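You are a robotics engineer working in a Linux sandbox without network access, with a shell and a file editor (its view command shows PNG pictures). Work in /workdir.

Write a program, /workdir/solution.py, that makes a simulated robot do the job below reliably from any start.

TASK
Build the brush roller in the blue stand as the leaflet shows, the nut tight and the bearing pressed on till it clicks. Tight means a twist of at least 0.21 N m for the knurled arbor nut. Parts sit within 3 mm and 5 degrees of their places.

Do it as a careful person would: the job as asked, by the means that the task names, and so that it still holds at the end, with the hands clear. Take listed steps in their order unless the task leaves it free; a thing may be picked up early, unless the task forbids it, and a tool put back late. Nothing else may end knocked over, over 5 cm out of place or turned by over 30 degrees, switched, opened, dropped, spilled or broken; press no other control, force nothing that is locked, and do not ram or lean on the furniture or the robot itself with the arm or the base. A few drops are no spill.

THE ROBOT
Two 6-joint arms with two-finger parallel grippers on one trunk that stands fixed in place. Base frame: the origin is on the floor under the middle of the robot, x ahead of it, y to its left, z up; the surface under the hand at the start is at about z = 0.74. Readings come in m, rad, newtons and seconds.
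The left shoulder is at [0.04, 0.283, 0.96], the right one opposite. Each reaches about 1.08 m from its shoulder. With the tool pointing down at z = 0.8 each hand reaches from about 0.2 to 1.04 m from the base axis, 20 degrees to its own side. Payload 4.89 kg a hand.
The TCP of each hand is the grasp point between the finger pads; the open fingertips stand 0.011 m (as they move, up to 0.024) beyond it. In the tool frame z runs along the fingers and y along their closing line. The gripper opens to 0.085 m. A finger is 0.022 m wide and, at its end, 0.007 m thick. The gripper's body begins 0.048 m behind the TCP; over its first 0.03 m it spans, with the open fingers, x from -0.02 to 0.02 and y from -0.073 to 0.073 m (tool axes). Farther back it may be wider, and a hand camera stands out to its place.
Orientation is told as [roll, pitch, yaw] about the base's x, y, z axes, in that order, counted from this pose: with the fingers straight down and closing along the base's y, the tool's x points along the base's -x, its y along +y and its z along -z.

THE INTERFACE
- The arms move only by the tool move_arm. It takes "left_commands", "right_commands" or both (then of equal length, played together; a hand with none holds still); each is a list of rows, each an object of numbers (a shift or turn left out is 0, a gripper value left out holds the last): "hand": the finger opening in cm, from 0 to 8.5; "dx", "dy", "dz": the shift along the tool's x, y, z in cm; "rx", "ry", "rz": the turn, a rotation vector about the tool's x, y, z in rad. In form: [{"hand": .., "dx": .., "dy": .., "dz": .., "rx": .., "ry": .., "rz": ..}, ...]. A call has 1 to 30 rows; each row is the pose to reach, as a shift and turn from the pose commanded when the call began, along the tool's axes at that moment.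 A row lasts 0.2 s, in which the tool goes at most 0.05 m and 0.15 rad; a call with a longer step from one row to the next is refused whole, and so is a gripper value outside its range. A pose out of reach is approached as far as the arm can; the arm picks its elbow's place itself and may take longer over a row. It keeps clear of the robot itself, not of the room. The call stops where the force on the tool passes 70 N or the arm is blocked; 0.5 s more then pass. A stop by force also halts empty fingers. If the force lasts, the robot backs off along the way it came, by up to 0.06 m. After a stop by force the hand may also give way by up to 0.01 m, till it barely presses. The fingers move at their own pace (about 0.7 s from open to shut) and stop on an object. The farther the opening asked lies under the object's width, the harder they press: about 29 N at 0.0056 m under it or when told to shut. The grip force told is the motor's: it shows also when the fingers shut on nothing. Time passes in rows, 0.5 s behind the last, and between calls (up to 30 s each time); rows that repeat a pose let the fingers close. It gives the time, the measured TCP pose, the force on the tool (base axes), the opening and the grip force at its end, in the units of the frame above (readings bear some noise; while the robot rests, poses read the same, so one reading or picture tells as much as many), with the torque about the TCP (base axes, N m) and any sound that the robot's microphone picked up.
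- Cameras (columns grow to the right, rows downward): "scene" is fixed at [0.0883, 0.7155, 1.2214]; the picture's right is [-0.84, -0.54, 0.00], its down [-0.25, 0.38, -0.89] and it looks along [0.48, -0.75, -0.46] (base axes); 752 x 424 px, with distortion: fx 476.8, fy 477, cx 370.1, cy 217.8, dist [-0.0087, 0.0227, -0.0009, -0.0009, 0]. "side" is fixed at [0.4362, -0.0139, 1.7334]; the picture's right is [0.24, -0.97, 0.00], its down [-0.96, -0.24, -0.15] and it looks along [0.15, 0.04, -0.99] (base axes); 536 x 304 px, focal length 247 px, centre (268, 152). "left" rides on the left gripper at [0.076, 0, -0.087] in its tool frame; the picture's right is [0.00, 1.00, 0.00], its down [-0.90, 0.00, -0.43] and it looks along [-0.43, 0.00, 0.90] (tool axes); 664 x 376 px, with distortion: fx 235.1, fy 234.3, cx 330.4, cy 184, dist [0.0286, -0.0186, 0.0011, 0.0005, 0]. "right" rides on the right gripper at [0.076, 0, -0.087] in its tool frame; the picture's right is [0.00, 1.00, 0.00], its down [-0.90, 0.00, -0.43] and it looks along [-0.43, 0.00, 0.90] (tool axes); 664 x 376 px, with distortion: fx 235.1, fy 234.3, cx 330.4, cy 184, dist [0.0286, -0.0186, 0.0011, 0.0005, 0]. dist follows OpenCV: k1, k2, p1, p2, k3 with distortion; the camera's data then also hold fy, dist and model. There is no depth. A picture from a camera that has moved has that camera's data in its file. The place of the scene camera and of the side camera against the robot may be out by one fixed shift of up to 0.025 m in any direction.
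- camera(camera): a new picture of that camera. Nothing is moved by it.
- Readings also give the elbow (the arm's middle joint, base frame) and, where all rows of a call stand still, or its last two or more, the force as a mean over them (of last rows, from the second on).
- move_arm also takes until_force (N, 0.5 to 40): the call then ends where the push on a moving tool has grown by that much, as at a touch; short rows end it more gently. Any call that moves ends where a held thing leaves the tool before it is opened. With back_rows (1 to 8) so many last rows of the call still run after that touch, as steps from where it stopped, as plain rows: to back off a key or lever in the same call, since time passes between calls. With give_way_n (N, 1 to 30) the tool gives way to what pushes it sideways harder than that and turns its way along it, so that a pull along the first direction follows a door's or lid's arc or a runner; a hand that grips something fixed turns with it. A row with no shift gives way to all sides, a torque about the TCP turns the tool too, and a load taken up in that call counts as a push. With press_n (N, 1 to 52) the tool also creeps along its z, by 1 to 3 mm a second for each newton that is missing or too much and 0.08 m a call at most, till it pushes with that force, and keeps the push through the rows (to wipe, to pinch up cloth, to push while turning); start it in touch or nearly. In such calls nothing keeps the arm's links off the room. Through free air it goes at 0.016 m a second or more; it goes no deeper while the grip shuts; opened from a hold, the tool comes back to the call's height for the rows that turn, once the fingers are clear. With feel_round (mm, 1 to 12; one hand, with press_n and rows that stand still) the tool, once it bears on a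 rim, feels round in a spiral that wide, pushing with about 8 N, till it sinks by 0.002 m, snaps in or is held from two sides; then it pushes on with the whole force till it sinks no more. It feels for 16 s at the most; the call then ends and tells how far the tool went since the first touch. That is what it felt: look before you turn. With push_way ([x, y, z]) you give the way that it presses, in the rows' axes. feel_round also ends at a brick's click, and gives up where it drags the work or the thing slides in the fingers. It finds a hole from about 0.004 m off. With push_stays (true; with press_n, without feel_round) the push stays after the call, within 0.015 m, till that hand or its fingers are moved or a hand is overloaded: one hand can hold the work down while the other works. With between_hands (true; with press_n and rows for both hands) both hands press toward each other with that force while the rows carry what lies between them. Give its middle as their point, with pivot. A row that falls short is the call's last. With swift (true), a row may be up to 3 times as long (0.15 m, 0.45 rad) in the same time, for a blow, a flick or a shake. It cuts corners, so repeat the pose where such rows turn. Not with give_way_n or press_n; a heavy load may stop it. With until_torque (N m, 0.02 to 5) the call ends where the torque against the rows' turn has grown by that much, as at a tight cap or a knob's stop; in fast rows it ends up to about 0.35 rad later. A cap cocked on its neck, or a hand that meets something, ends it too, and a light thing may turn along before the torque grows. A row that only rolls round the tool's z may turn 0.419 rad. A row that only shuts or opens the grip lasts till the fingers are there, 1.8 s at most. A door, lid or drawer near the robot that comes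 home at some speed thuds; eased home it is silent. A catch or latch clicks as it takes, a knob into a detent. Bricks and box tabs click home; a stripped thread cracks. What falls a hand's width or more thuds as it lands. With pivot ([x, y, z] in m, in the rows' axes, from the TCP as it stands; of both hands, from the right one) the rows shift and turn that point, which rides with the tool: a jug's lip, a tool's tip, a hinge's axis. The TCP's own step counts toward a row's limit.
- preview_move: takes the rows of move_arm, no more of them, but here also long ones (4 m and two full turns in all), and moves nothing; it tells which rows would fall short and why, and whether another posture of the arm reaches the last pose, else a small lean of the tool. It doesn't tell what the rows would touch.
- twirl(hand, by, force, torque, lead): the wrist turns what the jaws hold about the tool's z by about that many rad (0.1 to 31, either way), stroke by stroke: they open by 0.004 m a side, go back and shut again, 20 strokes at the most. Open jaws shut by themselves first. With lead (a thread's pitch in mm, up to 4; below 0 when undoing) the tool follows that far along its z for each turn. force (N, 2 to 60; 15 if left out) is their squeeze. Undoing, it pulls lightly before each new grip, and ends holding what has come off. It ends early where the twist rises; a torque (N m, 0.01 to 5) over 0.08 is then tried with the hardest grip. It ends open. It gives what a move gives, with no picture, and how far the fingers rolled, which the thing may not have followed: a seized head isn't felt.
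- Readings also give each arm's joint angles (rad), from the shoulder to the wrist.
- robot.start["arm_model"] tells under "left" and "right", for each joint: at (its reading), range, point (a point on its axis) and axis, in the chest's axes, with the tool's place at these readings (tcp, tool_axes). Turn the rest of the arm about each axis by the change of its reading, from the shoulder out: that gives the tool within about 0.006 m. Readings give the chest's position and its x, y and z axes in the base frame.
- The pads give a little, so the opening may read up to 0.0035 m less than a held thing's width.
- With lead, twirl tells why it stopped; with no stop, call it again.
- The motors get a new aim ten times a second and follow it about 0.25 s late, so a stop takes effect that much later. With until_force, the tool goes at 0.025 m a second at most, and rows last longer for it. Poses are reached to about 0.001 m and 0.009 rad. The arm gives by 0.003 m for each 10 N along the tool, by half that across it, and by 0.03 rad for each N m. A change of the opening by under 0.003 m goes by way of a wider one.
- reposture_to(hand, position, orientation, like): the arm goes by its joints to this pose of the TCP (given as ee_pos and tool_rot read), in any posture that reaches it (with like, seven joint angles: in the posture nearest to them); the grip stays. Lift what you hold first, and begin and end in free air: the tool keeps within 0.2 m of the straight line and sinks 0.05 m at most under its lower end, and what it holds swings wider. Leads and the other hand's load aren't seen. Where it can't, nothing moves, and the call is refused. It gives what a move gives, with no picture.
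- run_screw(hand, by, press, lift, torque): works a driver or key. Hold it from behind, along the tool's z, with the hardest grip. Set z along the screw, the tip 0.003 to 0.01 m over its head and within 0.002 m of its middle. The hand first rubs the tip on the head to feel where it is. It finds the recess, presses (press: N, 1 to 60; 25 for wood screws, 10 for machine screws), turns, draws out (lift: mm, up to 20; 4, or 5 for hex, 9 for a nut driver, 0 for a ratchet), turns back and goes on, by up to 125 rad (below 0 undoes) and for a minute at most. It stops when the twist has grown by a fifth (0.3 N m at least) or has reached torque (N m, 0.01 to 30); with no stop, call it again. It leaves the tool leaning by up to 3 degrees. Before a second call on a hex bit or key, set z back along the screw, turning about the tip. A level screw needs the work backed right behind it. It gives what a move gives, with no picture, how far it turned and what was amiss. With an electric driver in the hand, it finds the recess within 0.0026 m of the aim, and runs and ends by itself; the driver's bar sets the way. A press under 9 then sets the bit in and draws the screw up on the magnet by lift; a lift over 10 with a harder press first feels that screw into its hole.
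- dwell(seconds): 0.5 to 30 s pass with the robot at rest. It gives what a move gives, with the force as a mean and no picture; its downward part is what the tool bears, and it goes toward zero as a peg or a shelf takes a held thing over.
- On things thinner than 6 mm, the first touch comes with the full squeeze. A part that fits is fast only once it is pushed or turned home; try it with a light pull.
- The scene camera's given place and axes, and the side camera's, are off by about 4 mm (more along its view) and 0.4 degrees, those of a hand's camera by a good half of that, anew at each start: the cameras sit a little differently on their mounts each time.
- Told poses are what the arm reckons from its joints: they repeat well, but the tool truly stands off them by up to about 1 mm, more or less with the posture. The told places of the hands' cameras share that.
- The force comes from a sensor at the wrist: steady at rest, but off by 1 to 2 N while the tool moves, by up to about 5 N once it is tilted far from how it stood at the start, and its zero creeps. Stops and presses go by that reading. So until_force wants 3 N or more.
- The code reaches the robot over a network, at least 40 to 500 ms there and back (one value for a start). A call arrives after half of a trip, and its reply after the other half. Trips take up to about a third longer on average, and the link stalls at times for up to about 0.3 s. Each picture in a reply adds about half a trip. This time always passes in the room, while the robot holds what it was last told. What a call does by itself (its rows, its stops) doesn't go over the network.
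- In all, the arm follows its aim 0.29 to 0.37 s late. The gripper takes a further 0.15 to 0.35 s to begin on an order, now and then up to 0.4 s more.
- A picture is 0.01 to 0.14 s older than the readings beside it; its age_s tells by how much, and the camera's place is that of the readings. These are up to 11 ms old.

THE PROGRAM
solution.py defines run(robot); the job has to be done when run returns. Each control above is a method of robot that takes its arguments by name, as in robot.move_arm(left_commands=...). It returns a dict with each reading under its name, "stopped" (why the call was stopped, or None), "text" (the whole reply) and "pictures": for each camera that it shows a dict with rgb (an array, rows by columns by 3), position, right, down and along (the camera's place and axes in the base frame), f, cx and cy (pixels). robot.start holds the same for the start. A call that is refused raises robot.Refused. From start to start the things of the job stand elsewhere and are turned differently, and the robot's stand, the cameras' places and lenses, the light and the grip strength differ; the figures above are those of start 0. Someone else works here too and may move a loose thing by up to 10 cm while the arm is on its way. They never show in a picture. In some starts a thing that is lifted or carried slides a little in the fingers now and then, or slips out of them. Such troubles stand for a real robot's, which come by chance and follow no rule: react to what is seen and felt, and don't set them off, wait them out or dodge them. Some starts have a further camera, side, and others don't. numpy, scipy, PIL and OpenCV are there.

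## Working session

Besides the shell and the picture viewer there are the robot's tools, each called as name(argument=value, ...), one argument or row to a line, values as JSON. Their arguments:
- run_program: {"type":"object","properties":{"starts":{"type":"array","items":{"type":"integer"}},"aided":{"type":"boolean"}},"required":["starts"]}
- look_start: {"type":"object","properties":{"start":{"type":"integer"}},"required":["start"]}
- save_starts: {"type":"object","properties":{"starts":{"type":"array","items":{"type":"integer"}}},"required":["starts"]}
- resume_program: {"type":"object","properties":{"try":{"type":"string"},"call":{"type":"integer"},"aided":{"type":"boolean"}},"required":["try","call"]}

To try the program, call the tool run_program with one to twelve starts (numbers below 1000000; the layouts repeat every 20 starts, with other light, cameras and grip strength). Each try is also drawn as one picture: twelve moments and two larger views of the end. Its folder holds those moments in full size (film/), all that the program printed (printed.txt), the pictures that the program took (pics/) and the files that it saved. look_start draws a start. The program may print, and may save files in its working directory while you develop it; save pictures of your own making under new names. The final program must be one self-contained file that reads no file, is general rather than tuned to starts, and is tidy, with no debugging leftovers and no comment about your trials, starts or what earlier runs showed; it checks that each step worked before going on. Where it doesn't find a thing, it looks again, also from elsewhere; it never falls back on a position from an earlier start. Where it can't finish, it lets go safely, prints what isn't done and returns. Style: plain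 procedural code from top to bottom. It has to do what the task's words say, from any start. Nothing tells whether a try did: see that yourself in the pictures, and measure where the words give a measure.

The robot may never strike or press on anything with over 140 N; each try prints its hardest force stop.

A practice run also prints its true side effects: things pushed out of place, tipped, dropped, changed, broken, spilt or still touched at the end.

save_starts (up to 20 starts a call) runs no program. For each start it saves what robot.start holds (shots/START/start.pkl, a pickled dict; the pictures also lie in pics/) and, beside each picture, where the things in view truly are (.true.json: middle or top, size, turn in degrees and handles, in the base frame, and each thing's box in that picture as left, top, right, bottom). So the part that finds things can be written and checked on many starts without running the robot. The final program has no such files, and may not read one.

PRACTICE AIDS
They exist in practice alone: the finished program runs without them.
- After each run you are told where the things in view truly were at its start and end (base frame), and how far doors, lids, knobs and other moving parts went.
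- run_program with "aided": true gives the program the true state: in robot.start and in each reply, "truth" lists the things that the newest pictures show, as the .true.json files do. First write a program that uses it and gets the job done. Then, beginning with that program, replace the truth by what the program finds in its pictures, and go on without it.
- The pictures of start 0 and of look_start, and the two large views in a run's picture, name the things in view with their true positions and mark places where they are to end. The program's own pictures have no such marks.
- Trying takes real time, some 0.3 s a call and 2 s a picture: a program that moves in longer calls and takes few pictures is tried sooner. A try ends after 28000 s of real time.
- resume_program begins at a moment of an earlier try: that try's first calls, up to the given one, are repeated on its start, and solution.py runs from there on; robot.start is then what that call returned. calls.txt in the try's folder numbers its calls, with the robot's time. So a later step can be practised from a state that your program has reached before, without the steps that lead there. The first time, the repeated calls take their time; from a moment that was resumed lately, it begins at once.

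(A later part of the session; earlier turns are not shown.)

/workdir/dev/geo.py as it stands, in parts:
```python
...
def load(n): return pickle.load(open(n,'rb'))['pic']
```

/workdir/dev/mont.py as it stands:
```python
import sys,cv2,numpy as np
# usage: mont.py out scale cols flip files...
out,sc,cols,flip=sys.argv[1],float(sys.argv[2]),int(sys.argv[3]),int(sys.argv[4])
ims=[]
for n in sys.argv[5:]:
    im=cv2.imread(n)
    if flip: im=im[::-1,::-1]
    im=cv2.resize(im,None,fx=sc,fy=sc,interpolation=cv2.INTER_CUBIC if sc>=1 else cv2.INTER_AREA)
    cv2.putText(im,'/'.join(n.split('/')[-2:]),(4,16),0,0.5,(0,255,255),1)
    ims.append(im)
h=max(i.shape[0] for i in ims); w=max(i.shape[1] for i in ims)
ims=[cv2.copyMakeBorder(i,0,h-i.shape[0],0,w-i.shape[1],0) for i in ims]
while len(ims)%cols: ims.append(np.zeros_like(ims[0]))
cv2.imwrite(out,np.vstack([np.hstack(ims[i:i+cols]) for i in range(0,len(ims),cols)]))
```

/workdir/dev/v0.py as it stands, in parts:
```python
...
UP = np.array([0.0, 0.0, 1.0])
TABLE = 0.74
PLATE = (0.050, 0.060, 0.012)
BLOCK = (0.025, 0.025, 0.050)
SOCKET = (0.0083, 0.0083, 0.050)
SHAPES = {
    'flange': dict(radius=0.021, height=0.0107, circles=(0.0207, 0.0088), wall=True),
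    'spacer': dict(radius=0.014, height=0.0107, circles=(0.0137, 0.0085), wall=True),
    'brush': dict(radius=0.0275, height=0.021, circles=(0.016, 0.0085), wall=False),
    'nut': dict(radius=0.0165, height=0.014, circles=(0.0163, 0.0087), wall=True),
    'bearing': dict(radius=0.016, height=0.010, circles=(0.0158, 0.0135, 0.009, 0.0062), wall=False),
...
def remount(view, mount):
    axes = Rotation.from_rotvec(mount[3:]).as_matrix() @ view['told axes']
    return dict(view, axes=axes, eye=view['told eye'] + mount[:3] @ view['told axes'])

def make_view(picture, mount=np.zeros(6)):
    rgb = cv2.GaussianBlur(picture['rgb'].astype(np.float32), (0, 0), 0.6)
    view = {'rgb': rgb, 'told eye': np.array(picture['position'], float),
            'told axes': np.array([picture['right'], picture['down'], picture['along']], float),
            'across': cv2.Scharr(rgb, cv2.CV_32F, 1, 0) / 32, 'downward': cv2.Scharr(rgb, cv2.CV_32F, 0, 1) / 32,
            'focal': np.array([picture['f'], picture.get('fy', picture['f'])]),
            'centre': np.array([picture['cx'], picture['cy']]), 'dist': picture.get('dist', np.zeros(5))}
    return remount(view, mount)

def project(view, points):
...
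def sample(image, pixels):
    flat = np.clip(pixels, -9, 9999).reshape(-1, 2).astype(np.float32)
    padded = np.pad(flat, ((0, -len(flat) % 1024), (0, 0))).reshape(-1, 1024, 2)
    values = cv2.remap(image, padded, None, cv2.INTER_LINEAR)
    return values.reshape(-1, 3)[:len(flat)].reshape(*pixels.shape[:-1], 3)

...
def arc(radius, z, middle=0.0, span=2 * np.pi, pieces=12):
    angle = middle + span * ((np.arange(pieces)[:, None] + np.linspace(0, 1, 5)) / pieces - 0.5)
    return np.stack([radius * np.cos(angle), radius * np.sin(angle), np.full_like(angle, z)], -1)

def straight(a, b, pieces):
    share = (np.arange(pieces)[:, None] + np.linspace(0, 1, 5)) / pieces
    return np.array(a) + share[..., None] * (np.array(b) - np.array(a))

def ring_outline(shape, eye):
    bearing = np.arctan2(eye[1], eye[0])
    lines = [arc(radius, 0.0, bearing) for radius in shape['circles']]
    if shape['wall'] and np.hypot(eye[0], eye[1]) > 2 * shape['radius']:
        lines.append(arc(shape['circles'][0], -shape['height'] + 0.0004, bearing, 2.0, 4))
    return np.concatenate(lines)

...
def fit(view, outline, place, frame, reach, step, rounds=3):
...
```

View /tmp/m.png

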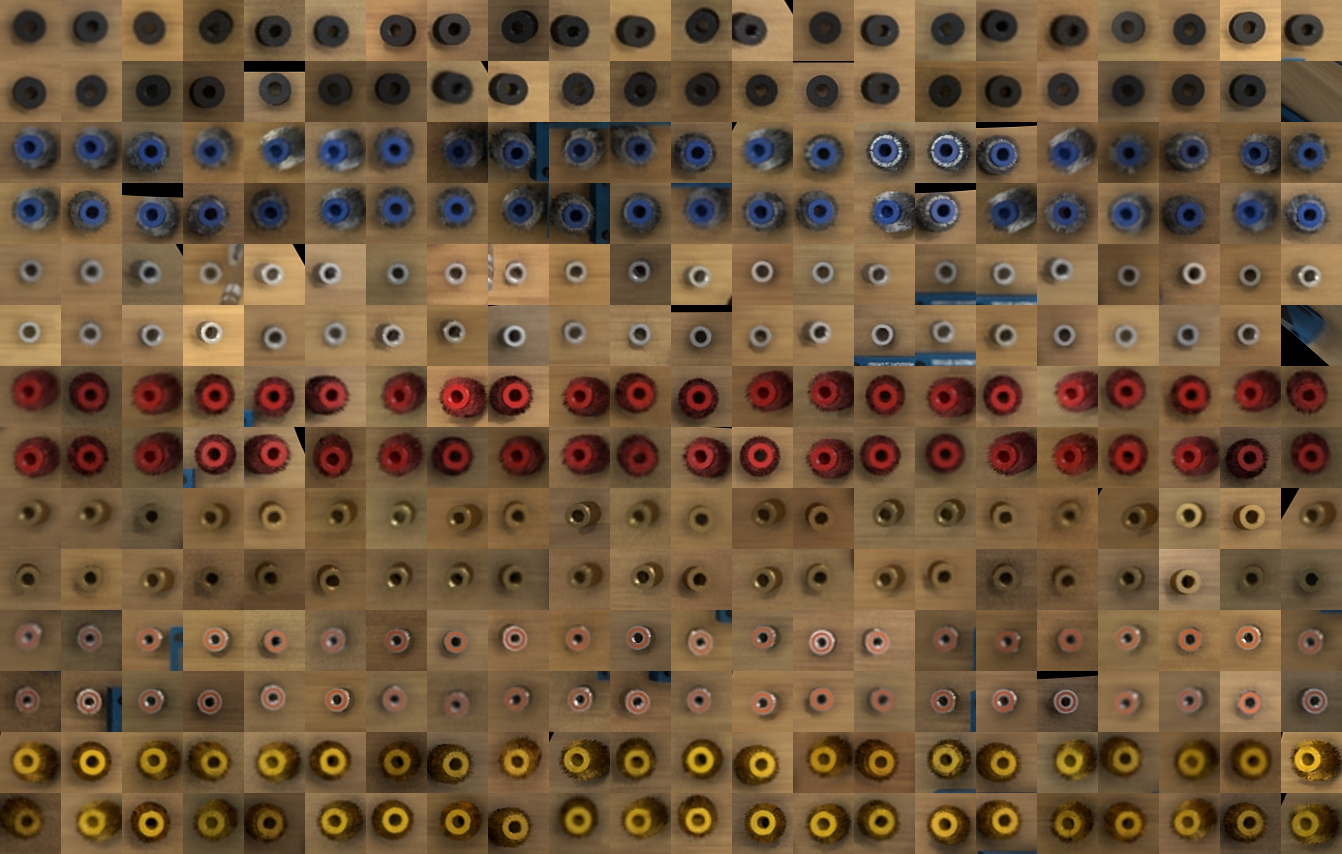

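```bash
cd /workdir && python3 - <<'E'
import re
s=open('dev/v0.py').read()
s=s.replace("PLATE = (0.050, 0.060, 0.012)","PLATE = (0.0498, 0.060, 0.0125)").replace("BLOCK = (0.025, 0.025, 0.050)","BLOCK = (0.0262, 0.0262, 0.050)").replace("SOCKET = (0.0083, 0.0083, 0.050)","SOCKET = (0.0079, 0.0079, 0.050)")
s=s.replace("'centre': np.array([picture['cx'], picture['cy']])","'centre': np.array([picture['cx'], picture['cy']]) - 1.0")
open('dev/v0.py','w').write(s)
E
cat > dev/data.py <<'E'
import pickle,json,glob,numpy as np
KIND={'arbor flange':'flange','steel wheel brush':'steel brush','spacer ring':'spacer','brass wheel brush':'brass brush','nylon wheel brush':'nylon brush','knurled arbor nut':'nut','ball bearing':'bearing','arbor':'arbor'}
def things(s):
    T=json.load(open(f'/workdir/shots/{s%20}/pics/000_scene.true.json'))['things']
    return [(KIND[t['name']],np.r_[t['centre'][:2],t['foot_top_z'][1]]) for t in T if t['name'] in KIND]
def high_views():
    for s in range(40):
        st=pickle.load(open(f'/workdir/shots/{s}/start.pkl','rb'))
        for h in ('left','right'): yield f'{s}{h}',st['pictures'][h],things(s)
    for s in (7,9,13,22,32,39):
        for n in sorted(glob.glob(f'/workdir/runs/012_start{s}/*.pkl')):
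            if 'sv_' in n or n.endswith(('_0.pkl','_3.pkl')) and 'part' not in n:
                yield n[18:-4],pickle.load(open(n,'rb'))['pic'],things(s)
E
cat > dev/t_stats.py <<'E'
import sys; sys.path.insert(0,'dev')
from v0 import *
from data import *
np.set_printoptions(precision=2,suppress=True,linewidth=200)
M=np.array([[1/3,1/3,1/3],[1,-1,0],[.5,.5,-1]])
def tint(rgb): return np.log(rgb+4)@M.T
F={};W=[]
sh={'flange':'flange','spacer':'spacer','nut':'nut','bearing':'bearing'}
for name,p,T in high_views():
    v=make_view(p)
    for k,c in T[1:]:
        u=project(v,c); d=c-v['eye']
        if not(25<u[0]<640 and 20<u[1]<195) or np.hypot(*d[:2])>1.1*-d[2]: continue
        shape=SHAPES[sh.get(k,'brush')]
        c,_,sc=fit(v,lambda e:ring_outline(shape,e),c,np.eye(3),[.006,.006,0,0,0,0],[.001,.001,1,1,1,1],2)
        ring=lambda r:tint(sample(v['rgb'],project(v,c+arc(r,0)[:,:4].reshape(-1,3))))
        w=np.median(np.r_[ring(.04),ring(.05)],0); W.append(w)
        f=[ring(r)-w for r in (.003,.0115,.0185,.024)]
        F.setdefault(k,[]).append(np.r_[np.concatenate([x.mean(0) for x in f]),f[1].std(0),sc])
for k,f in F.items():
    f=np.array(f); print(k,len(f))
    for q in (2,50,98): print('  ',np.percentile(f,q,0))
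print(np.percentile(W,(0,2,50,98,100),0))
E
python3 dev/t_stats.py
```

```text
flange 108
   [-2.67 -0.08 -0.21 -1.09 -0.22 -0.47 -1.08 -0.18 -0.41 -0.65 -0.03 -0.07  0.02  0.01  0.01  3.63]
   [-1.44 -0.01 -0.05 -0.95 -0.19 -0.44 -0.92 -0.14 -0.33 -0.39 -0.   -0.03  0.04  0.01  0.01  4.31]
   [-0.98  0.08  0.08 -0.41 -0.17 -0.37 -0.4  -0.08 -0.25 -0.19  0.02  0.02  0.08  0.03  0.03  5.93]
steel brush 53
   [-2.2  -0.88 -1.6  -0.39 -0.63 -1.27 -0.4  -0.3  -0.72 -0.54 -0.19 -0.41  0.01  0.01  0.01  3.86]
   [-1.73 -0.46 -1.3  -0.25 -0.57 -1.19 -0.19 -0.26 -0.61 -0.3  -0.14 -0.33  0.03  0.02  0.02  4.63]
   [-1.38 -0.02 -0.33  0.04 -0.39 -0.89  0.16 -0.21 -0.45 -0.08 -0.12 -0.27  0.07  0.04  0.05  6.06]
spacer 97
   [-1.47 -0.09 -0.22  0.06 -0.2  -0.44 -0.28 -0.03 -0.08 -0.14 -0.01 -0.03  0.02  0.    0.    4.85]
   [-1.07 -0.03 -0.1   0.21 -0.18 -0.41 -0.18 -0.01 -0.03 -0.08 -0.   -0.    0.04  0.01  0.01  6.02]
   [-0.77  0.01  0.    0.43 -0.16 -0.33 -0.06  0.01  0.   -0.02  0.01  0.01  0.08  0.02  0.02  7.38]
nylon brush 52
   [-2.5   0.34 -0.07 -0.6   0.62  0.03 -1.09  0.66  0.11 -1.18  0.35  0.03  0.02  0.01  0.01  3.96]
   [-2.01  1.25  0.56 -0.47  1.03  0.23 -0.85  0.8   0.16 -0.83  0.44  0.1   0.04  0.05  0.04  5.07]
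   [-1.62  1.85  0.78 -0.11  1.14  0.31 -0.65  0.97  0.25 -0.57  0.57  0.19  0.15  0.13  0.09  6.36]
bearing 85
   [-1.8  -0.1  -0.31 -0.09  0.06 -0.17 -0.31 -0.04 -0.11 -0.25 -0.04 -0.08  0.01  0.01  0.02  4.  ]
   [-1.05 -0.04 -0.14  0.05  0.22  0.01 -0.21 -0.01 -0.07 -0.13  0.   -0.    0.04  0.04  0.05  4.99]
   [-0.49  0.05  0.11  0.22  0.35  0.28 -0.1   0.01 -0.02 -0.09  0.01  0.01  0.13  0.1   0.12  7.33]
nut 45
   [-2.1   0.01  0.01 -0.33 -0.04  0.03 -0.46 -0.01  0.   -0.24 -0.01 -0.01  0.02  0.    0.01  3.6 ]
   [-1.62  0.14  0.51 -0.16 -0.03  0.06 -0.35  0.03  0.13 -0.19  0.    0.01  0.07  0.01  0.02  4.39]
   [-1.32  0.25  0.67  0.2  -0.02  0.1  -0.25  0.07  0.25 -0.14  0.03  0.08  0.16  0.02  0.06  6.84]
brass brush 60
   [-2.18  0.08  0.67 -0.1  -0.    0.74 -1.06  0.08  0.98 -1.14  0.1   0.67  0.02  0.    0.04  5.35]
   [-1.5   0.15  1.57  0.02  0.01  1.   -0.76  0.11  1.33 -0.81  0.16  0.78  0.04  0.01  0.08  6.47]
   [-1.15  0.31  2.06  0.16  0.04  1.18 -0.52  0.18  1.72 -0.58  0.25  1.07  0.08  0.01  0.18  7.91]
[[4.02 0.14 0.3 ]
 [4.24 0.17 0.36]
 [4.61 0.22 0.49]
 [4.95 0.28 0.61]
 [5.11 0.32 0.64]]
```

```bash
cd /workdir && ls runs/004_start6 runs/006_start6 runs/009_start6 | tr '\n' ' '; python3 dev/mont.py /tmp/m.png 1 2 0 runs/004_start6/top?.png runs/012_start22/arb_0.png
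```

```text
runs/004_start6: calls.txt end0.pkl end0.png end1.pkl end1.png end2.pkl end2.png end3.pkl end3.png film film.png pics printed.txt solution.py top0.pkl top0.png top1.pkl top1.png top2.pkl top2.png top3.pkl top3.png top4.pkl top4.png  runs/006_start6: calls.txt film film.png p0_0.pkl p0_0.png p0_1.pkl p0_1.png p0_2.pkl p0_2.png p0_3.pkl p0_3.png p0_4.pkl p0_4.png p1_0.pkl p1_0.png p1_1.pkl p1_1.png p1_2.pkl p1_2.png p1_3.pkl p1_3.png p1_4.pkl p1_4.png p2_0.pkl p2_0.png p2_1.pkl p2_1.png p2_2.pkl p2_2.png p2_3.pkl p2_3.png p2_4.pkl p2_4.png p3_0.pkl p3_0.png p3_1.pkl p3_1.png p3_2.pkl p3_2.png p3_3.pkl p3_3.png p3_4.pkl p3_4.png p4_0.pkl p4_0.png p4_1.pkl p4_1.png p4_2.pkl p4_2.png p4_3.pkl p4_3.png p4_4.pkl p4_4.png p5_0.pkl p5_0.png p5_1.pkl p5_1.png p5_2.pkl p5_2.png p5_3.pkl p5_3.png p5_4.pkl p5_4.png p6_0.pkl p6_0.png p6_1.pkl p6_1.png p6_2.pkl p6_2.png p6_3.pkl p6_3.png pics printed.txt solution.py  runs/009_start6: b0.pkl b0.png b1.pkl b1.png b2.pkl b2.png b3.pkl b3.png b4.pkl b4.png calls.txt film film.png pics printed.txt solution.py 
```

View /tmp/m.png

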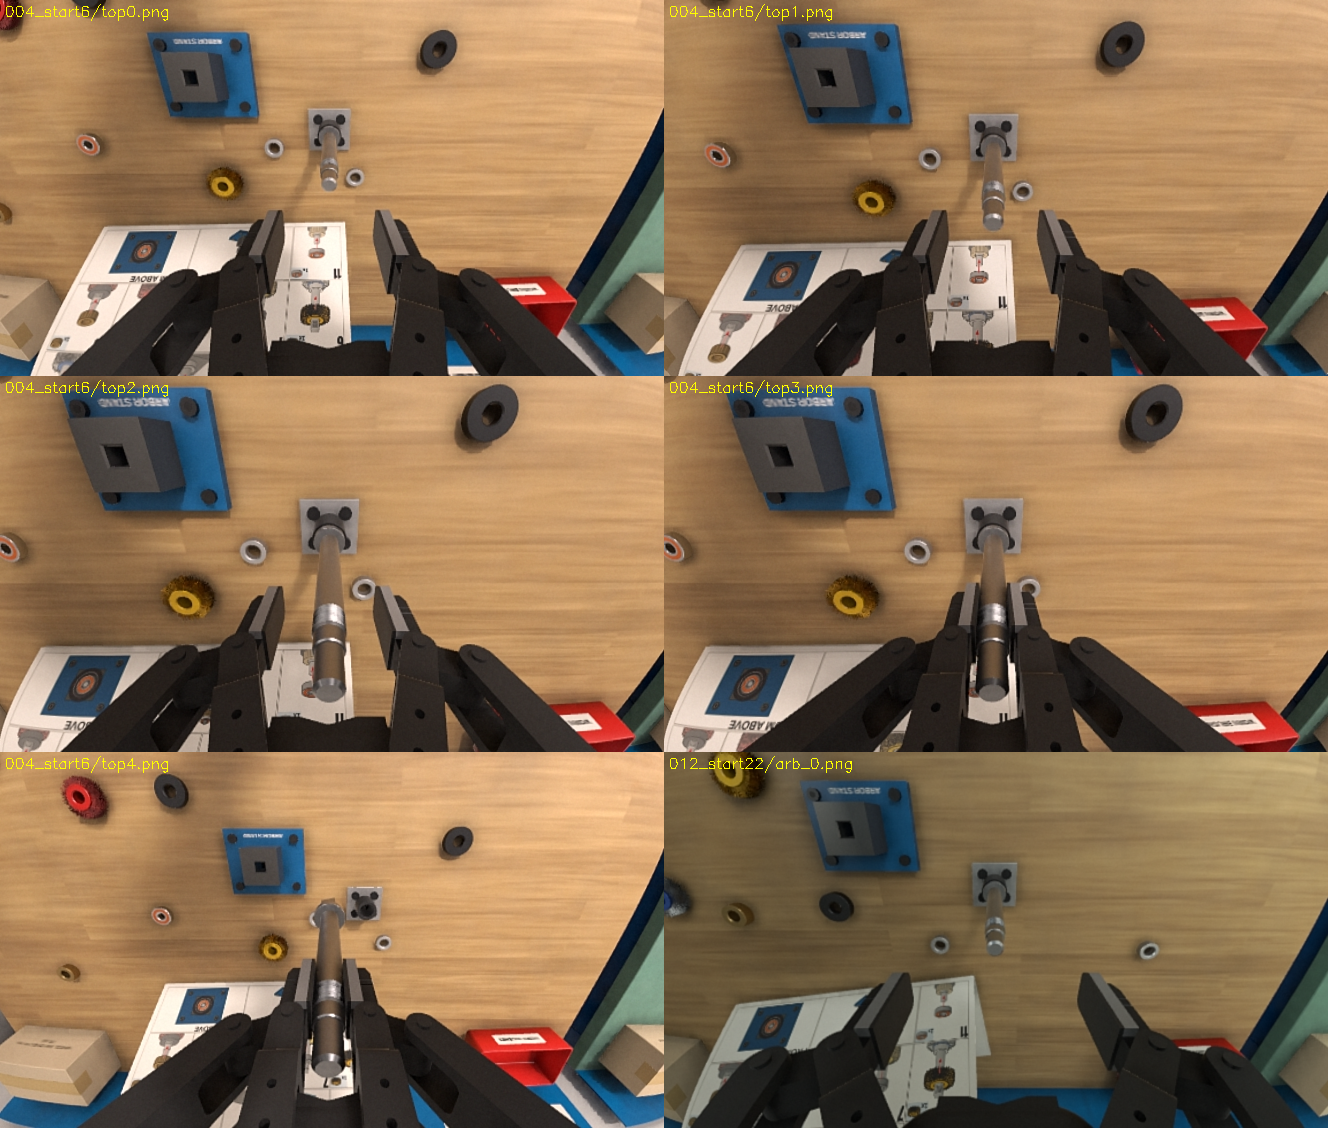

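```bash
cd /workdir && cat >> dev/v0.py <<'E'

def arbor_outline(eye):
    bearing = np.arctan2(eye[1], eye[0])
    side = np.array([-np.sin(bearing), np.cos(bearing), 0.0])
    lines = [arc(0.0138, 0.040, bearing, 4.4, 8), arc(0.0048, 0.182, bearing, 2 * np.pi, 8), arc(0.0072, 0.164, bearing, 2.6, 4)]
    for sign in (-1, 1):
        lines.append(straight(sign * 0.008 * side + 0.05 * UP, sign * 0.008 * side + 0.13 * UP, 6))
        lines.append(straight(sign * 0.006 * side + 0.168 * UP, sign * 0.006 * side + 0.180 * UP, 2))
    return np.concatenate(lines)
E
cat > dev/show.py <<'E'
import cv2,numpy as np
def overlay(project,view,rgb,pts,half=60,scale=5,centre=None,text=''):
    u=project(view,pts); c=np.round(u.reshape(-1,2).mean(0) if centre is None else centre).astype(int)
    hx,hy=(half,half) if np.isscalar(half) else half
    im=cv2.copyMakeBorder(rgb,300,300,300,300,0)[c[1]+300-hy:c[1]+300+hy,c[0]+300-hx:c[0]+300+hx]
    im=cv2.resize(im,None,fx=scale,fy=scale,interpolation=cv2.INTER_CUBIC)[:,:,::-1].copy()
    for l in (u-(c-[hx,hy])+.5)*scale-.5:
        for q in l[::2]: cv2.circle(im,tuple(np.round(q).astype(int)),0 if scale<4 else 1,(0,255,0),-1)
    cv2.putText(im,text,(3,12),0,.4,(0,255,255),1)
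    return im
def sheet(ims,cols,out='/tmp/m.png'):
    ims=list(ims)
    while len(ims)%cols: ims.append(np.zeros_like(ims[0]))
    cv2.imwrite(out,np.vstack([np.hstack(ims[i:i+cols]) for i in range(0,len(ims),cols)]))
E
cat > dev/t_arb.py <<'E'
import sys,pickle; sys.path.insert(0,'dev')
from v0 import *
from data import *
from show import *
np.set_printoptions(precision=2,suppress=True,linewidth=200)
ims=[]
a=things(6)[0][1]-[0,0,.182]
for n in range(5):
    d=pickle.load(open(f'runs/004_start6/top{n}.pkl','rb')); v=make_view(d['pic']); tcp=np.array(d['read']['left_ee_pos'])
    p0=a if n<4 else tcp-[0,0,.147]
    p,R,s=fit(v,arbor_outline,p0,np.eye(3),[.006,.006,.004,0,0,0],[.001,.001,.001,1,1,1],3)
    print(n,tcp*1000,(p-p0)*1000,s)
    ims.append(overlay(project,v,d['pic']['rgb'],p+arbor_outline(v['eye']-p),(28,105),5))
sheet(ims,5)
E
python3 dev/t_arb.py
```

```text
0 [669.9 260.  999.9] [-0.33 -0.44  3.89] 4.355478730764136
1 [670.  260.1 949.8] [-0.78 -0.22  1.33] 4.353389215614378
2 [670.3 260.  894.9] [-0.22  0.11 -0.56] 5.0396821231421125
3 [670.2 260.  895. ] [-0.56  0.   -0.33] 5.2333684523583015
4 [ 620.   199.4 1049.6] [ 2.    0.22 -1.89] 5.580966346040206
```

View /tmp/m.png

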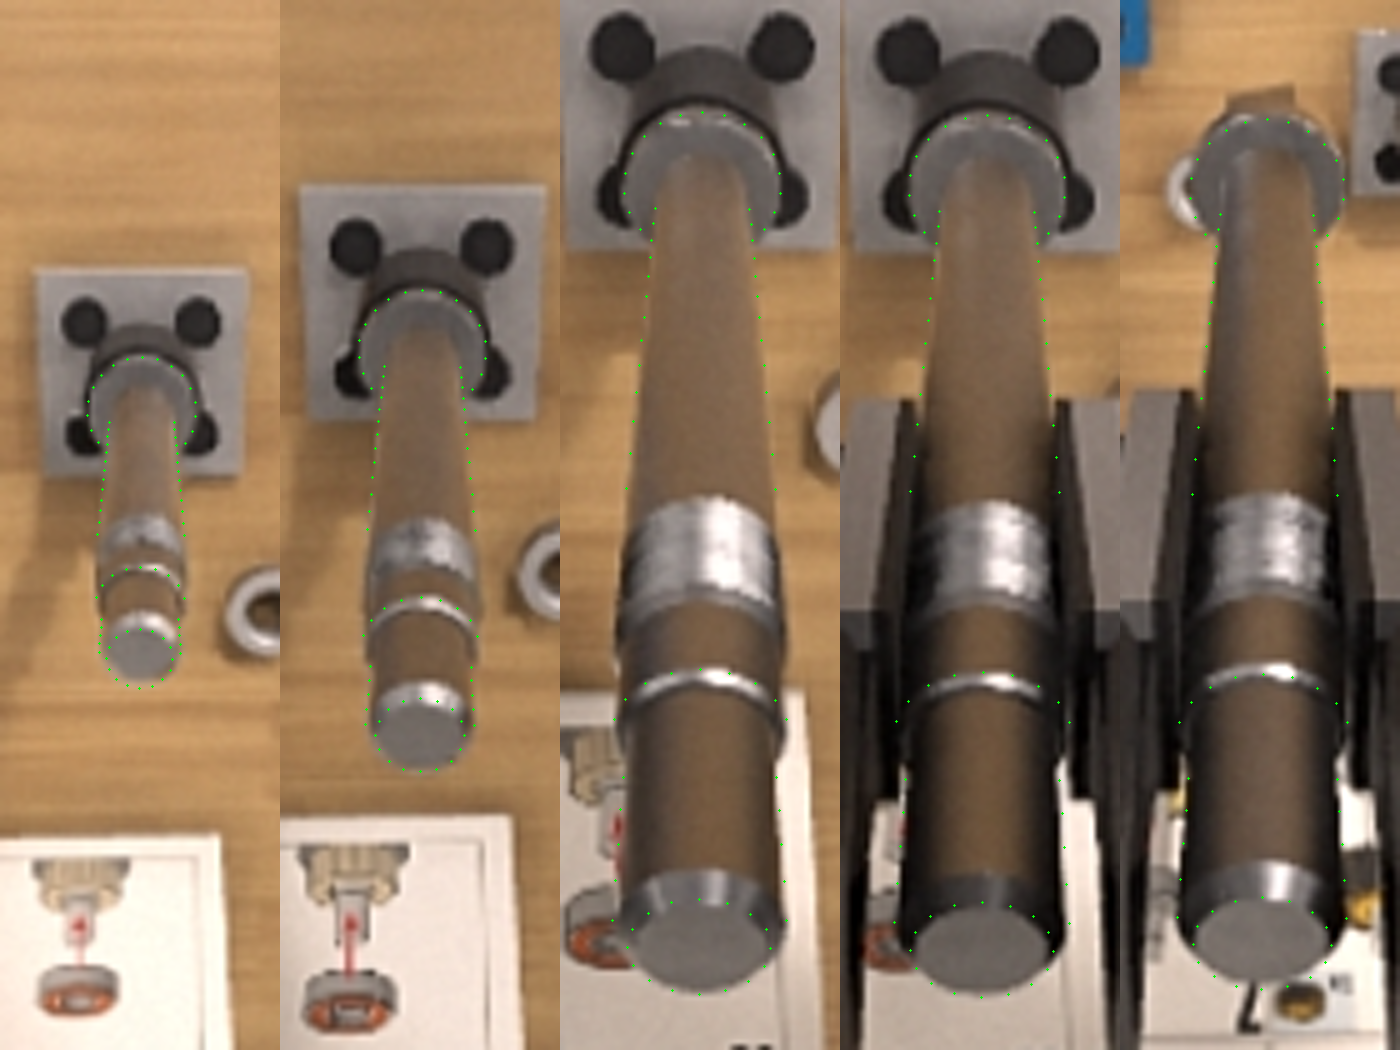

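```bash
cd /workdir && cat > dev/v1.py <<'E'
import cv2
import numpy as np
from scipy.optimize import least_squares
from scipy.spatial.transform import Rotation

DOWN = np.diag([-1.0, 1.0, -1.0])
UP = np.array([0.0, 0.0, 1.0])
TABLE = 0.74
PLATE = (0.0498, 0.060, 0.0125)
BLOCK = (0.0262, 0.0262, 0.050)
SOCKET = (0.0079, 0.0079, 0.050)
ARBOR = 0.182
HOLDER = 0.008
TINT = np.array([[1 / 3, 1 / 3, 1 / 3], [1, -1, 0], [0.5, 0.5, -1]], np.float32)
CELL = 0.002
MAP = np.stack(np.meshgrid(np.arange(0.15, 1.1, CELL), np.arange(-0.75, 0.75, CELL), [0.0], indexing='ij'), -1)[:, :, 0]
PARTS = {
    'flange': dict(radius=0.021, height=0.0107, circles=(0.0207, 0.0088), wall=True, face=(-0.8, -0.19, -0.43), rim=(-0.8, -0.14, -0.33)),
    'spacer': dict(radius=0.014, height=0.0107, circles=(0.0137, 0.0085), wall=True, face=(0.22, -0.18, -0.40), rim=(-0.18, -0.01, -0.03)),
    'steel brush': dict(radius=0.0275, height=0.021, circles=(0.016, 0.0085), wall=False, face=(-0.2, -0.55, -1.15), rim=(-0.15, -0.26, -0.6)),
    'brass brush': dict(radius=0.0275, height=0.021, circles=(0.016, 0.0085), wall=False, face=(0.02, 0.01, 1.0), rim=(-0.76, 0.11, 1.33)),
    'nylon brush': dict(radius=0.0275, height=0.021, circles=(0.016, 0.0085), wall=False, face=(-0.4, 0.95, 0.2), rim=(-0.85, 0.8, 0.16)),
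    'nut': dict(radius=0.0165, height=0.014, circles=(0.0163, 0.0087), wall=True, face=(-0.1, -0.03, 0.06), rim=(-0.35, 0.03, 0.13)),
    'bearing': dict(radius=0.016, height=0.010, circles=(0.0158, 0.0135, 0.009, 0.0062), wall=False, face=(0.05, 0.21, 0.03), rim=(-0.2, -0.01, -0.07)),
}

def turned(roll=0.0, pitch=0.0, yaw=0.0):
    return Rotation.from_euler('xyz', [roll, pitch, yaw]).as_matrix()

def remount(view, mount):
    axes = Rotation.from_rotvec(mount[3:]).as_matrix() @ view['told axes']
    return dict(view, axes=axes, eye=view['told eye'] + mount[:3] @ view['told axes'])

def against_wood(rgb):
    tint = np.log(rgb + 4) @ TINT.T
    wood = (np.abs(tint[..., 1] - 0.23) < 0.15) & (np.abs(tint[..., 2] - 0.5) < 0.25)
    wood[int(0.55 * len(rgb)):] = False
    usual = np.median(tint[wood], 0) if wood.any() else np.array([4.6, 0.23, 0.5])
    weight = (np.abs(tint - usual) < [0.7, 0.07, 0.13]).all(-1).astype(np.float32)[..., None] + 1e-4
    nearby = cv2.GaussianBlur(weight * np.where(weight > 1, tint, usual).astype(np.float32), (0, 0), 22)
    return tint - nearby / cv2.GaussianBlur(weight, (0, 0), 22)[..., None]

def make_view(picture, mount=np.zeros(6)):
    rgb = cv2.GaussianBlur(picture['rgb'].astype(np.float32), (0, 0), 0.6)
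    view = {'tint': against_wood(rgb), 'told eye': np.array(picture['position'], float),
            'told axes': np.array([picture['right'], picture['down'], picture['along']], float),
            'across': cv2.Scharr(rgb, cv2.CV_32F, 1, 0) / 32, 'downward': cv2.Scharr(rgb, cv2.CV_32F, 0, 1) / 32,
            'focal': np.array([picture['f'], picture.get('fy', picture['f'])]),
            'centre': np.array([picture['cx'], picture['cy']]) - 1.0, 'dist': picture.get('dist', np.zeros(5))}
    return remount(view, mount)

def project(view, points):
    local = (points - view['eye']) @ view['axes'].T
    depth = np.maximum(local[..., 2], 1e-3)
    x, y = local[..., 0] / depth, local[..., 1] / depth
    k1, k2, p1, p2, k3 = view['dist']
    r2 = np.minimum(x * x + y * y, 3.0)
    gain = 1 + r2 * (k1 + r2 * (k2 + r2 * k3))
    bent = np.stack([x * gain + 2 * p1 * x * y + p2 * (r2 + 2 * x * x), y * gain + 2 * p2 * x * y + p1 * (r2 + 2 * y * y)], -1)
    return bent * view['focal'] + view['centre']

def sample(image, pixels):
    flat = np.clip(pixels, -9, 9999).reshape(-1, 2).astype(np.float32)
    padded = np.pad(flat, ((0, -len(flat) % 1024), (0, 0))).reshape(-1, 1024, 2)
    values = cv2.remap(image, padded, None, cv2.INTER_LINEAR)
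    return values.reshape(-1, 3)[:len(flat)].reshape(*pixels.shape[:-1], 3)

def in_sight(view, points):
    height, width = view['tint'].shape[:2]
    share = project(view, points) / [width, height]
    steep = np.linalg.norm((points - view['eye'])[..., :2], axis=-1) < 1.3 * (view['eye'][2] - points[..., 2])
    return steep & (np.abs(share - [0.5, 0.28]) < [0.495, 0.275]).all(-1)

def overhead(view, height):
    points = MAP + (TABLE + height) * UP
    return sample(view['tint'], project(view, points)), in_sight(view, points)

def is_wood(tint):
    return (np.abs(tint - [-0.1, 0, 0]) < [0.5, 0.1, 0.2]).all(-1)

def ring_mean(image, inner, outer):
    reach = np.arange(-int(outer / CELL), int(outer / CELL) + 1) * CELL
    radius = np.hypot(reach, reach[:, None])
    kernel = ((radius >= inner) & (radius <= outer)).astype(np.float32)
    return cv2.filter2D(image.astype(np.float32), -1, kernel / kernel.sum())

def peaks(score, least, count):
    tops = np.argwhere((score > least) & (score == cv2.dilate(score, np.ones((15, 15), np.uint8))))
    return sorted(map(tuple, tops), key=lambda cell: -score[cell])[:count]

def edge_points(view, lines):
    pixels = project(view, lines)
    step = np.diff(pixels, axis=-2)
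    normal = step[..., ::-1] * [1, -1] / (np.linalg.norm(step, axis=-1, keepdims=True) + 1e-9)
    return (pixels[..., 1:, :] + pixels[..., :-1, :]) / 2, normal

def contrast(view, middle, normal):
    change = sample(view['across'], middle) * normal[..., :1] + sample(view['downward'], middle) * normal[..., 1:]
    return np.linalg.norm(change.mean(-2), axis=-1)

def arc(radius, z, middle=0.0, span=2 * np.pi, pieces=12):
    angle = middle + span * ((np.arange(pieces)[:, None] + np.linspace(0, 1, 5)) / pieces - 0.5)
    return np.stack([radius * np.cos(angle), radius * np.sin(angle), np.full_like(angle, z)], -1)

def straight(a, b, pieces):
    share = (np.arange(pieces)[:, None] + np.linspace(0, 1, 5)) / pieces
    return np.array(a) + share[..., None] * (np.array(b) - np.array(a))

def outline(kind, eye):
    bearing = np.arctan2(eye[1], eye[0])
    if kind in PARTS:
        part = PARTS[kind]
        lines = [arc(radius, 0.0, bearing) for radius in part['circles']]
        if part['wall'] and np.hypot(eye[0], eye[1]) > 2 * part['radius']:
            lines.append(arc(part['circles'][0], 0.0004 - part['height'], bearing, 2.0, 4))
    elif kind == 'arbor':
        lines = [arc(0.0138, 0.040, bearing, 4.4, 8), arc(0.0047, ARBOR, bearing, pieces=8), arc(0.0073, 0.163, bearing, 2.6, 4)]
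        for side in turned(yaw=bearing)[:, 1] * [[1], [-1]]:
            lines.append(straight(0.0078 * side + 0.05 * UP, 0.0078 * side + 0.13 * UP, 6))
            lines.append(straight(0.006 * side + 0.168 * UP, 0.006 * side + 0.180 * UP, 2))
    else:
        lines = []
        for (x, y, top), pieces in ((PLATE, 8), (BLOCK, 5), (SOCKET, 2)):
            corners = np.array([[x, y], [-x, y], [-x, -y], [x, -y]])
            for a, b in zip(corners, np.roll(corners, 1, 0)):
                z = 0.0 if top < BLOCK[2] and (eye[:2] - (a + b) / 2) @ (a + b) > 0 else top
                side = straight([*(a + 0.05 * (b - a)), z], [*(b + 0.05 * (a - b)), z], pieces)
                sight = side[:, 2, None] + np.linspace(0, 1, 80)[:, None] * (eye - side[:, 2, None])
                hidden = (np.abs(sight) < np.add(BLOCK, 0.004)).all(-1).any(-1)
                lines.append(side[~hidden | (top == BLOCK[2])])
    return np.concatenate(lines)

def fit(views, kind, place, frame, reach, step, rounds=3):
    outlines = [outline(kind, frame.T @ (view['eye'] - place)) for view in views]
    reach, best = np.array(reach, float), np.zeros(6)
    step = step * np.array([1, 1, 1, 25, 25, 25.0])
    for _ in range(rounds):
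        spans = [np.arange(-round(r / s), round(r / s) + 1) * s for r, s in zip(reach, step)]
        trials = best + np.stack(np.meshgrid(*spans, indexing='ij'), -1).reshape(-1, 6)
        frames = frame @ Rotation.from_rotvec(trials[:, 3:]).as_matrix()
        places = place + trials[:, :3] @ frame.T
        scores = 0
        for view, lines in zip(views, outlines):
            points = (lines.reshape(-1, 3) @ frames.transpose(0, 2, 1) + places[:, None]).reshape(-1, *lines.shape)
            scores += np.sqrt(contrast(view, *edge_points(view, points))).mean(-1) / len(views)
        k = scores.argmax()
        best, reach, step = trials[k], step * (reach > 0), step / 3
    return places[k], frames[k], scores[k]

def colour_miss(tint, expected):
    slack = np.array([0.28, 0.05, 0.1]) + [0.1, 0.2, 0.2] * np.abs(expected)
    return (((tint - expected) / slack) ** 2).sum(-1)

def part_miss(view, kind, place):
    bore, face, rim, around = (sample(view['tint'], project(view, place + arc(radius, 0.0)[:, :4].reshape(-1, 3))) for radius in (0.003, 0.0115, 0.0185, 0.038))
    miss = colour_miss(face, PARTS[kind]['face']).mean() + 0.5 * colour_miss(rim.mean(0), PARTS[kind]['rim'])
    darkest = -1.0 if kind == 'nut' else -0.3
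    return miss + 15 * max(0, bore[:, 0].mean() - darkest) + 15 * max(0, 0.45 - is_wood(around).mean())

def find_parts(view):
    found = []
    for kind, part in PARTS.items():
        tint, seen = overhead(view, part['height'])
        miss = ring_mean(np.minimum(colour_miss(tint, part['face']), 20), 0.010, 0.013)
        miss += 6 * np.maximum(ring_mean(tint[..., 0], 0, 0.005), -1.4) + 8.4
        miss += 15 * np.maximum(0, 0.45 - ring_mean(is_wood(tint), 0.034, 0.042))
        for cell in peaks(np.where(ring_mean(seen, 0, 0.02) > 0.99, -miss, -99).astype(np.float32), -9.5 if kind != 'nut' else -7, 6):
            place, _, sharp = fit([view], kind, MAP[cell] + (TABLE + part['height']) * UP, np.eye(3), [0.004, 0.004, 0, 0, 0, 0], 0.001, 2)
            found.append(dict(kind=kind, place=place, miss=part_miss(view, kind, place), sharp=sharp, first=miss[cell]))
    kept = []
    for part in sorted(found, key=lambda part: part['miss']):
        if part['miss'] < 9 and all(np.linalg.norm(part['place'] - other['place']) > 0.025 for other in kept):
            kept.append(part)
    return kept
E
cat > dev/t_find.py <<'E'
import sys,time; sys.path.insert(0,'dev')
from v1 import *
from data import *
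from show import *
np.set_printoptions(precision=3,suppress=True,linewidth=200)
good={};ims=[];t0=time.time();n=0
for name,p,T in high_views():
    v=make_view(p); F=find_parts(v); n+=1
    used=set()
    for k,c in T[1:]:
        m=[i for i,f in enumerate(F) if f['kind']==k and np.linalg.norm(f['place']-c)<.012]
        if m: used.add(m[0]); f=F[m[0]]; good.setdefault(k,[]).append([f['miss'],f['first'],f['sharp'],np.linalg.norm(f['place']-c)*1000])
        elif in_sight(v,c+arc(.023,0)).all():
            print('MISS',name,k,c,part_miss(v,k,fit([v],k,c,np.eye(3),[.006,.006,0,0,0,0],.001)[0])); ims.append(overlay(project,v,p['rgb'],c+arc(.03,0),30,2,text='M '+k))
    for i,f in enumerate(F):
        if i not in used:
            print('FALSE',name,f['kind'],f['place'],round(f['miss'],1),round(f['first'],1),round(f['sharp'],1)); ims.append(overlay(project,v,p['rgb'],f['place']+arc(.03,0),30,2,text='F %s %.1f'%(f['kind'],f['miss'])))
for k,g in good.items(): print(k,len(g),np.percentile(g,50,0),np.percentile(g,95,0),np.max(g,0),np.min(g,0)[2])
print((time.time()-t0)/n)
if ims: sheet(ims[:88],11)
E
python3 dev/t_find.py | tail -70
```

```text
FALSE start32/cal_left_3 flange [ 0.64  -0.055  0.751] 8.6 7.9 2.3
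FALSE start32/cal_right_0 flange [0.717 0.1   0.751] 1.9 1.2 2.8
FALSE start32/cal_right_0 flange [ 0.657 -0.049  0.751] 8.4 7.5 2.0
FALSE start32/cal_right_0 steel brush [ 0.681 -0.005  0.761] 9.0 9.3 3.0
FALSE start32/cal_right_3 flange [0.716 0.101 0.751] 2.5 2.2 2.9
FALSE start32/cal_right_3 steel brush [ 0.617 -0.007  0.761] 3.2 6.5 3.0
FALSE start32/cal_right_3 spacer [0.735 0.125 0.751] 7.8 7.6 2.8
FALSE start32/cal_right_3 flange [ 0.641 -0.043  0.751] 8.7 7.6 2.2
FALSE start32/sv_left_48 flange [0.468 0.603 0.751] 7.3 9.5 1.9
FALSE start32/sv_left_48 flange [0.523 0.602 0.751] 8.0 9.1 1.9
FALSE start32/sv_left_48 flange [0.57  0.602 0.751] 8.3 7.6 2.1
FALSE start32/sv_left_48 flange [0.603 0.604 0.751] 8.7 8.1 2.0
FALSE start32/sv_left_74 flange [0.716 0.119 0.751] 2.4 2.6 2.8
FALSE start32/sv_left_74 flange [0.891 0.615 0.751] 3.8 5.6 2.2
FALSE start32/sv_left_74 spacer [0.705 0.096 0.751] 5.7 4.9 3.6
FALSE start32/sv_left_74 steel brush [0.616 0.    0.761] 6.2 5.1 3.1
FALSE start32/sv_left_74 flange [ 0.648 -0.089  0.751] 6.4 4.4 3.0
FALSE start32/sv_left_74 steel brush [ 0.686 -0.091  0.761] 6.4 5.7 3.0
FALSE start32/sv_left_74 steel brush [ 0.616 -0.09   0.761] 6.8 7.7 3.0
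FALSE start32/sv_left_74 flange [0.738 0.603 0.751] 7.7 7.1 1.9
FALSE start32/sv_right_74 flange [0.72  0.099 0.751] 2.1 1.6 2.8
FALSE start32/sv_right_74 steel brush [ 0.614 -0.006  0.761] 4.5 7.1 3.2
FALSE start32/sv_right_74 steel brush [ 0.684 -0.007  0.761] 5.0 7.2 2.9
FALSE start32/sv_right_74 flange [ 0.647 -0.033  0.751] 8.9 7.7 2.3
FALSE start39/arb_0 spacer [0.687 0.324 0.751] 4.4 4.4 2.7
FALSE start39/arb_0 steel brush [0.565 0.104 0.761] 4.5 6.8 2.9
FALSE start39/arb_0 flange [0.657 0.294 0.751] 4.9 4.6 2.6
FALSE start39/arb_0 flange [0.684 0.294 0.751] 5.5 5.9 2.3
FALSE start39/arb_0 flange [0.658 0.325 0.751] 5.5 5.1 2.6
FALSE start39/arb_0 steel brush [0.636 0.104 0.761] 8.3 8.3 2.7
FALSE start39/cal_left_0 flange [0.662 0.303 0.751] 2.9 1.6 2.8
FALSE start39/cal_left_0 spacer [0.687 0.292 0.751] 7.8 5.3 3.1
FALSE start39/cal_left_0 flange [0.611 0.149 0.751] 8.8 8.3 2.1
FALSE start39/cal_left_3 steel brush [0.564 0.107 0.761] 5.1 7.6 3.3
FALSE start39/cal_left_3 flange [0.655 0.298 0.751] 5.7 6.1 3.1
FALSE start39/cal_left_3 flange [0.589 0.147 0.751] 8.8 8.1 2.4
FALSE start39/cal_right_0 flange [0.671 0.304 0.751] 2.2 1.6 2.9
FALSE start39/cal_right_0 spacer [0.654 0.33  0.751] 6.0 4.9 3.4
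FALSE start39/cal_right_0 flange [0.612 0.152 0.751] 8.8 8.4 2.1
FALSE start39/cal_right_3 flange [0.668 0.302 0.751] 3.2 2.9 3.1
FALSE start39/cal_right_3 steel brush [0.563 0.195 0.761] 4.9 7.5 3.1
FALSE start39/cal_right_3 flange [0.52  0.204 0.751] 6.7 7.4 2.9
FALSE start39/cal_right_3 spacer [0.651 0.328 0.751] 6.8 7.3 3.3
FALSE start39/cal_right_3 spacer [0.683 0.329 0.751] 7.7 7.6 3.0
FALSE start39/cal_right_3 flange [0.588 0.158 0.751] 7.7 7.7 2.0
FALSE start39/sv_left_48 flange [0.624 0.13  0.751] 5.0 3.8 2.4
FALSE start39/sv_left_74 steel brush [0.637 0.104 0.761] 3.2 5.3 2.6
FALSE start39/sv_left_74 flange [0.687 0.293 0.751] 4.3 2.5 2.7
FALSE start39/sv_left_74 spacer [0.655 0.325 0.751] 5.8 2.6 3.4
FALSE start39/sv_left_74 flange [0.657 0.292 0.751] 6.0 6.1 2.9
FALSE start39/sv_left_74 flange [0.593 0.13  0.751] 6.1 5.2 2.3
FALSE start39/sv_left_74 flange [0.685 0.322 0.751] 6.3 6.9 3.0
FALSE start39/sv_right_48 flange [0.624 0.197 0.751] 2.2 1.0 3.1
FALSE start39/sv_right_48 steel brush [0.564 0.197 0.761] 6.4 5.9 3.6
FALSE start39/sv_right_48 spacer [ 0.545 -0.501  0.751] 8.8 9.2 1.6
FALSE start39/sv_right_74 flange [ 0.815 -0.509  0.751] 3.4 7.9 1.4
FALSE start39/sv_right_74 flange [0.592 0.195 0.751] 3.7 2.1 3.6
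FALSE start39/sv_right_74 steel brush [0.637 0.196 0.761] 3.8 4.5 3.7
FALSE start39/sv_right_74 flange [0.686 0.301 0.751] 5.9 5.5 3.7
FALSE start39/sv_right_74 flange [ 0.697 -0.499  0.751] 6.2 6.6 1.8
FALSE start39/sv_right_74 flange [0.592 0.159 0.751] 6.9 6.1 2.0
FALSE start39/sv_right_74 flange [ 0.657 -0.499  0.751] 7.1 8.1 1.7
flange 132 [0.333 0.444 4.359 2.501] [1.257 3.022 5.527 5.765] [ 8.472  6.929  6.079 11.827] 3.3095647243740585
steel brush 66 [0.403 0.376 4.639 3.009] [1.251 2.019 5.679 5.678] [3.574 5.65  6.681 7.063] 3.6743493238826375
spacer 123 [0.153 2.585 6.076 2.556] [0.585 4.323 7.246 6.918] [4.666 8.641 7.72  9.302] 4.436485430133105
nylon brush 71 [0.949 0.826 4.939 2.333] [2.13  2.041 6.006 4.926] [5.119 4.918 6.592 7.732] 3.821469597384551
nut 57 [0.503 0.527 4.361 2.539] [1.3   2.46  6.389 5.393] [8.013 6.971 8.69  6.741] 3.5411863902743157
bearing 83 [1.598 4.74  4.969 2.749] [7.244 8.363 6.189 5.972] [8.417 8.749 7.236 8.353] 3.901658077976151
brass brush 68 [0.735 0.64  6.432 2.483] [1.529 2.09  7.757 4.971] [2.188 3.817 8.105 6.96 ] 5.143134816057238
0.884366916186774
```

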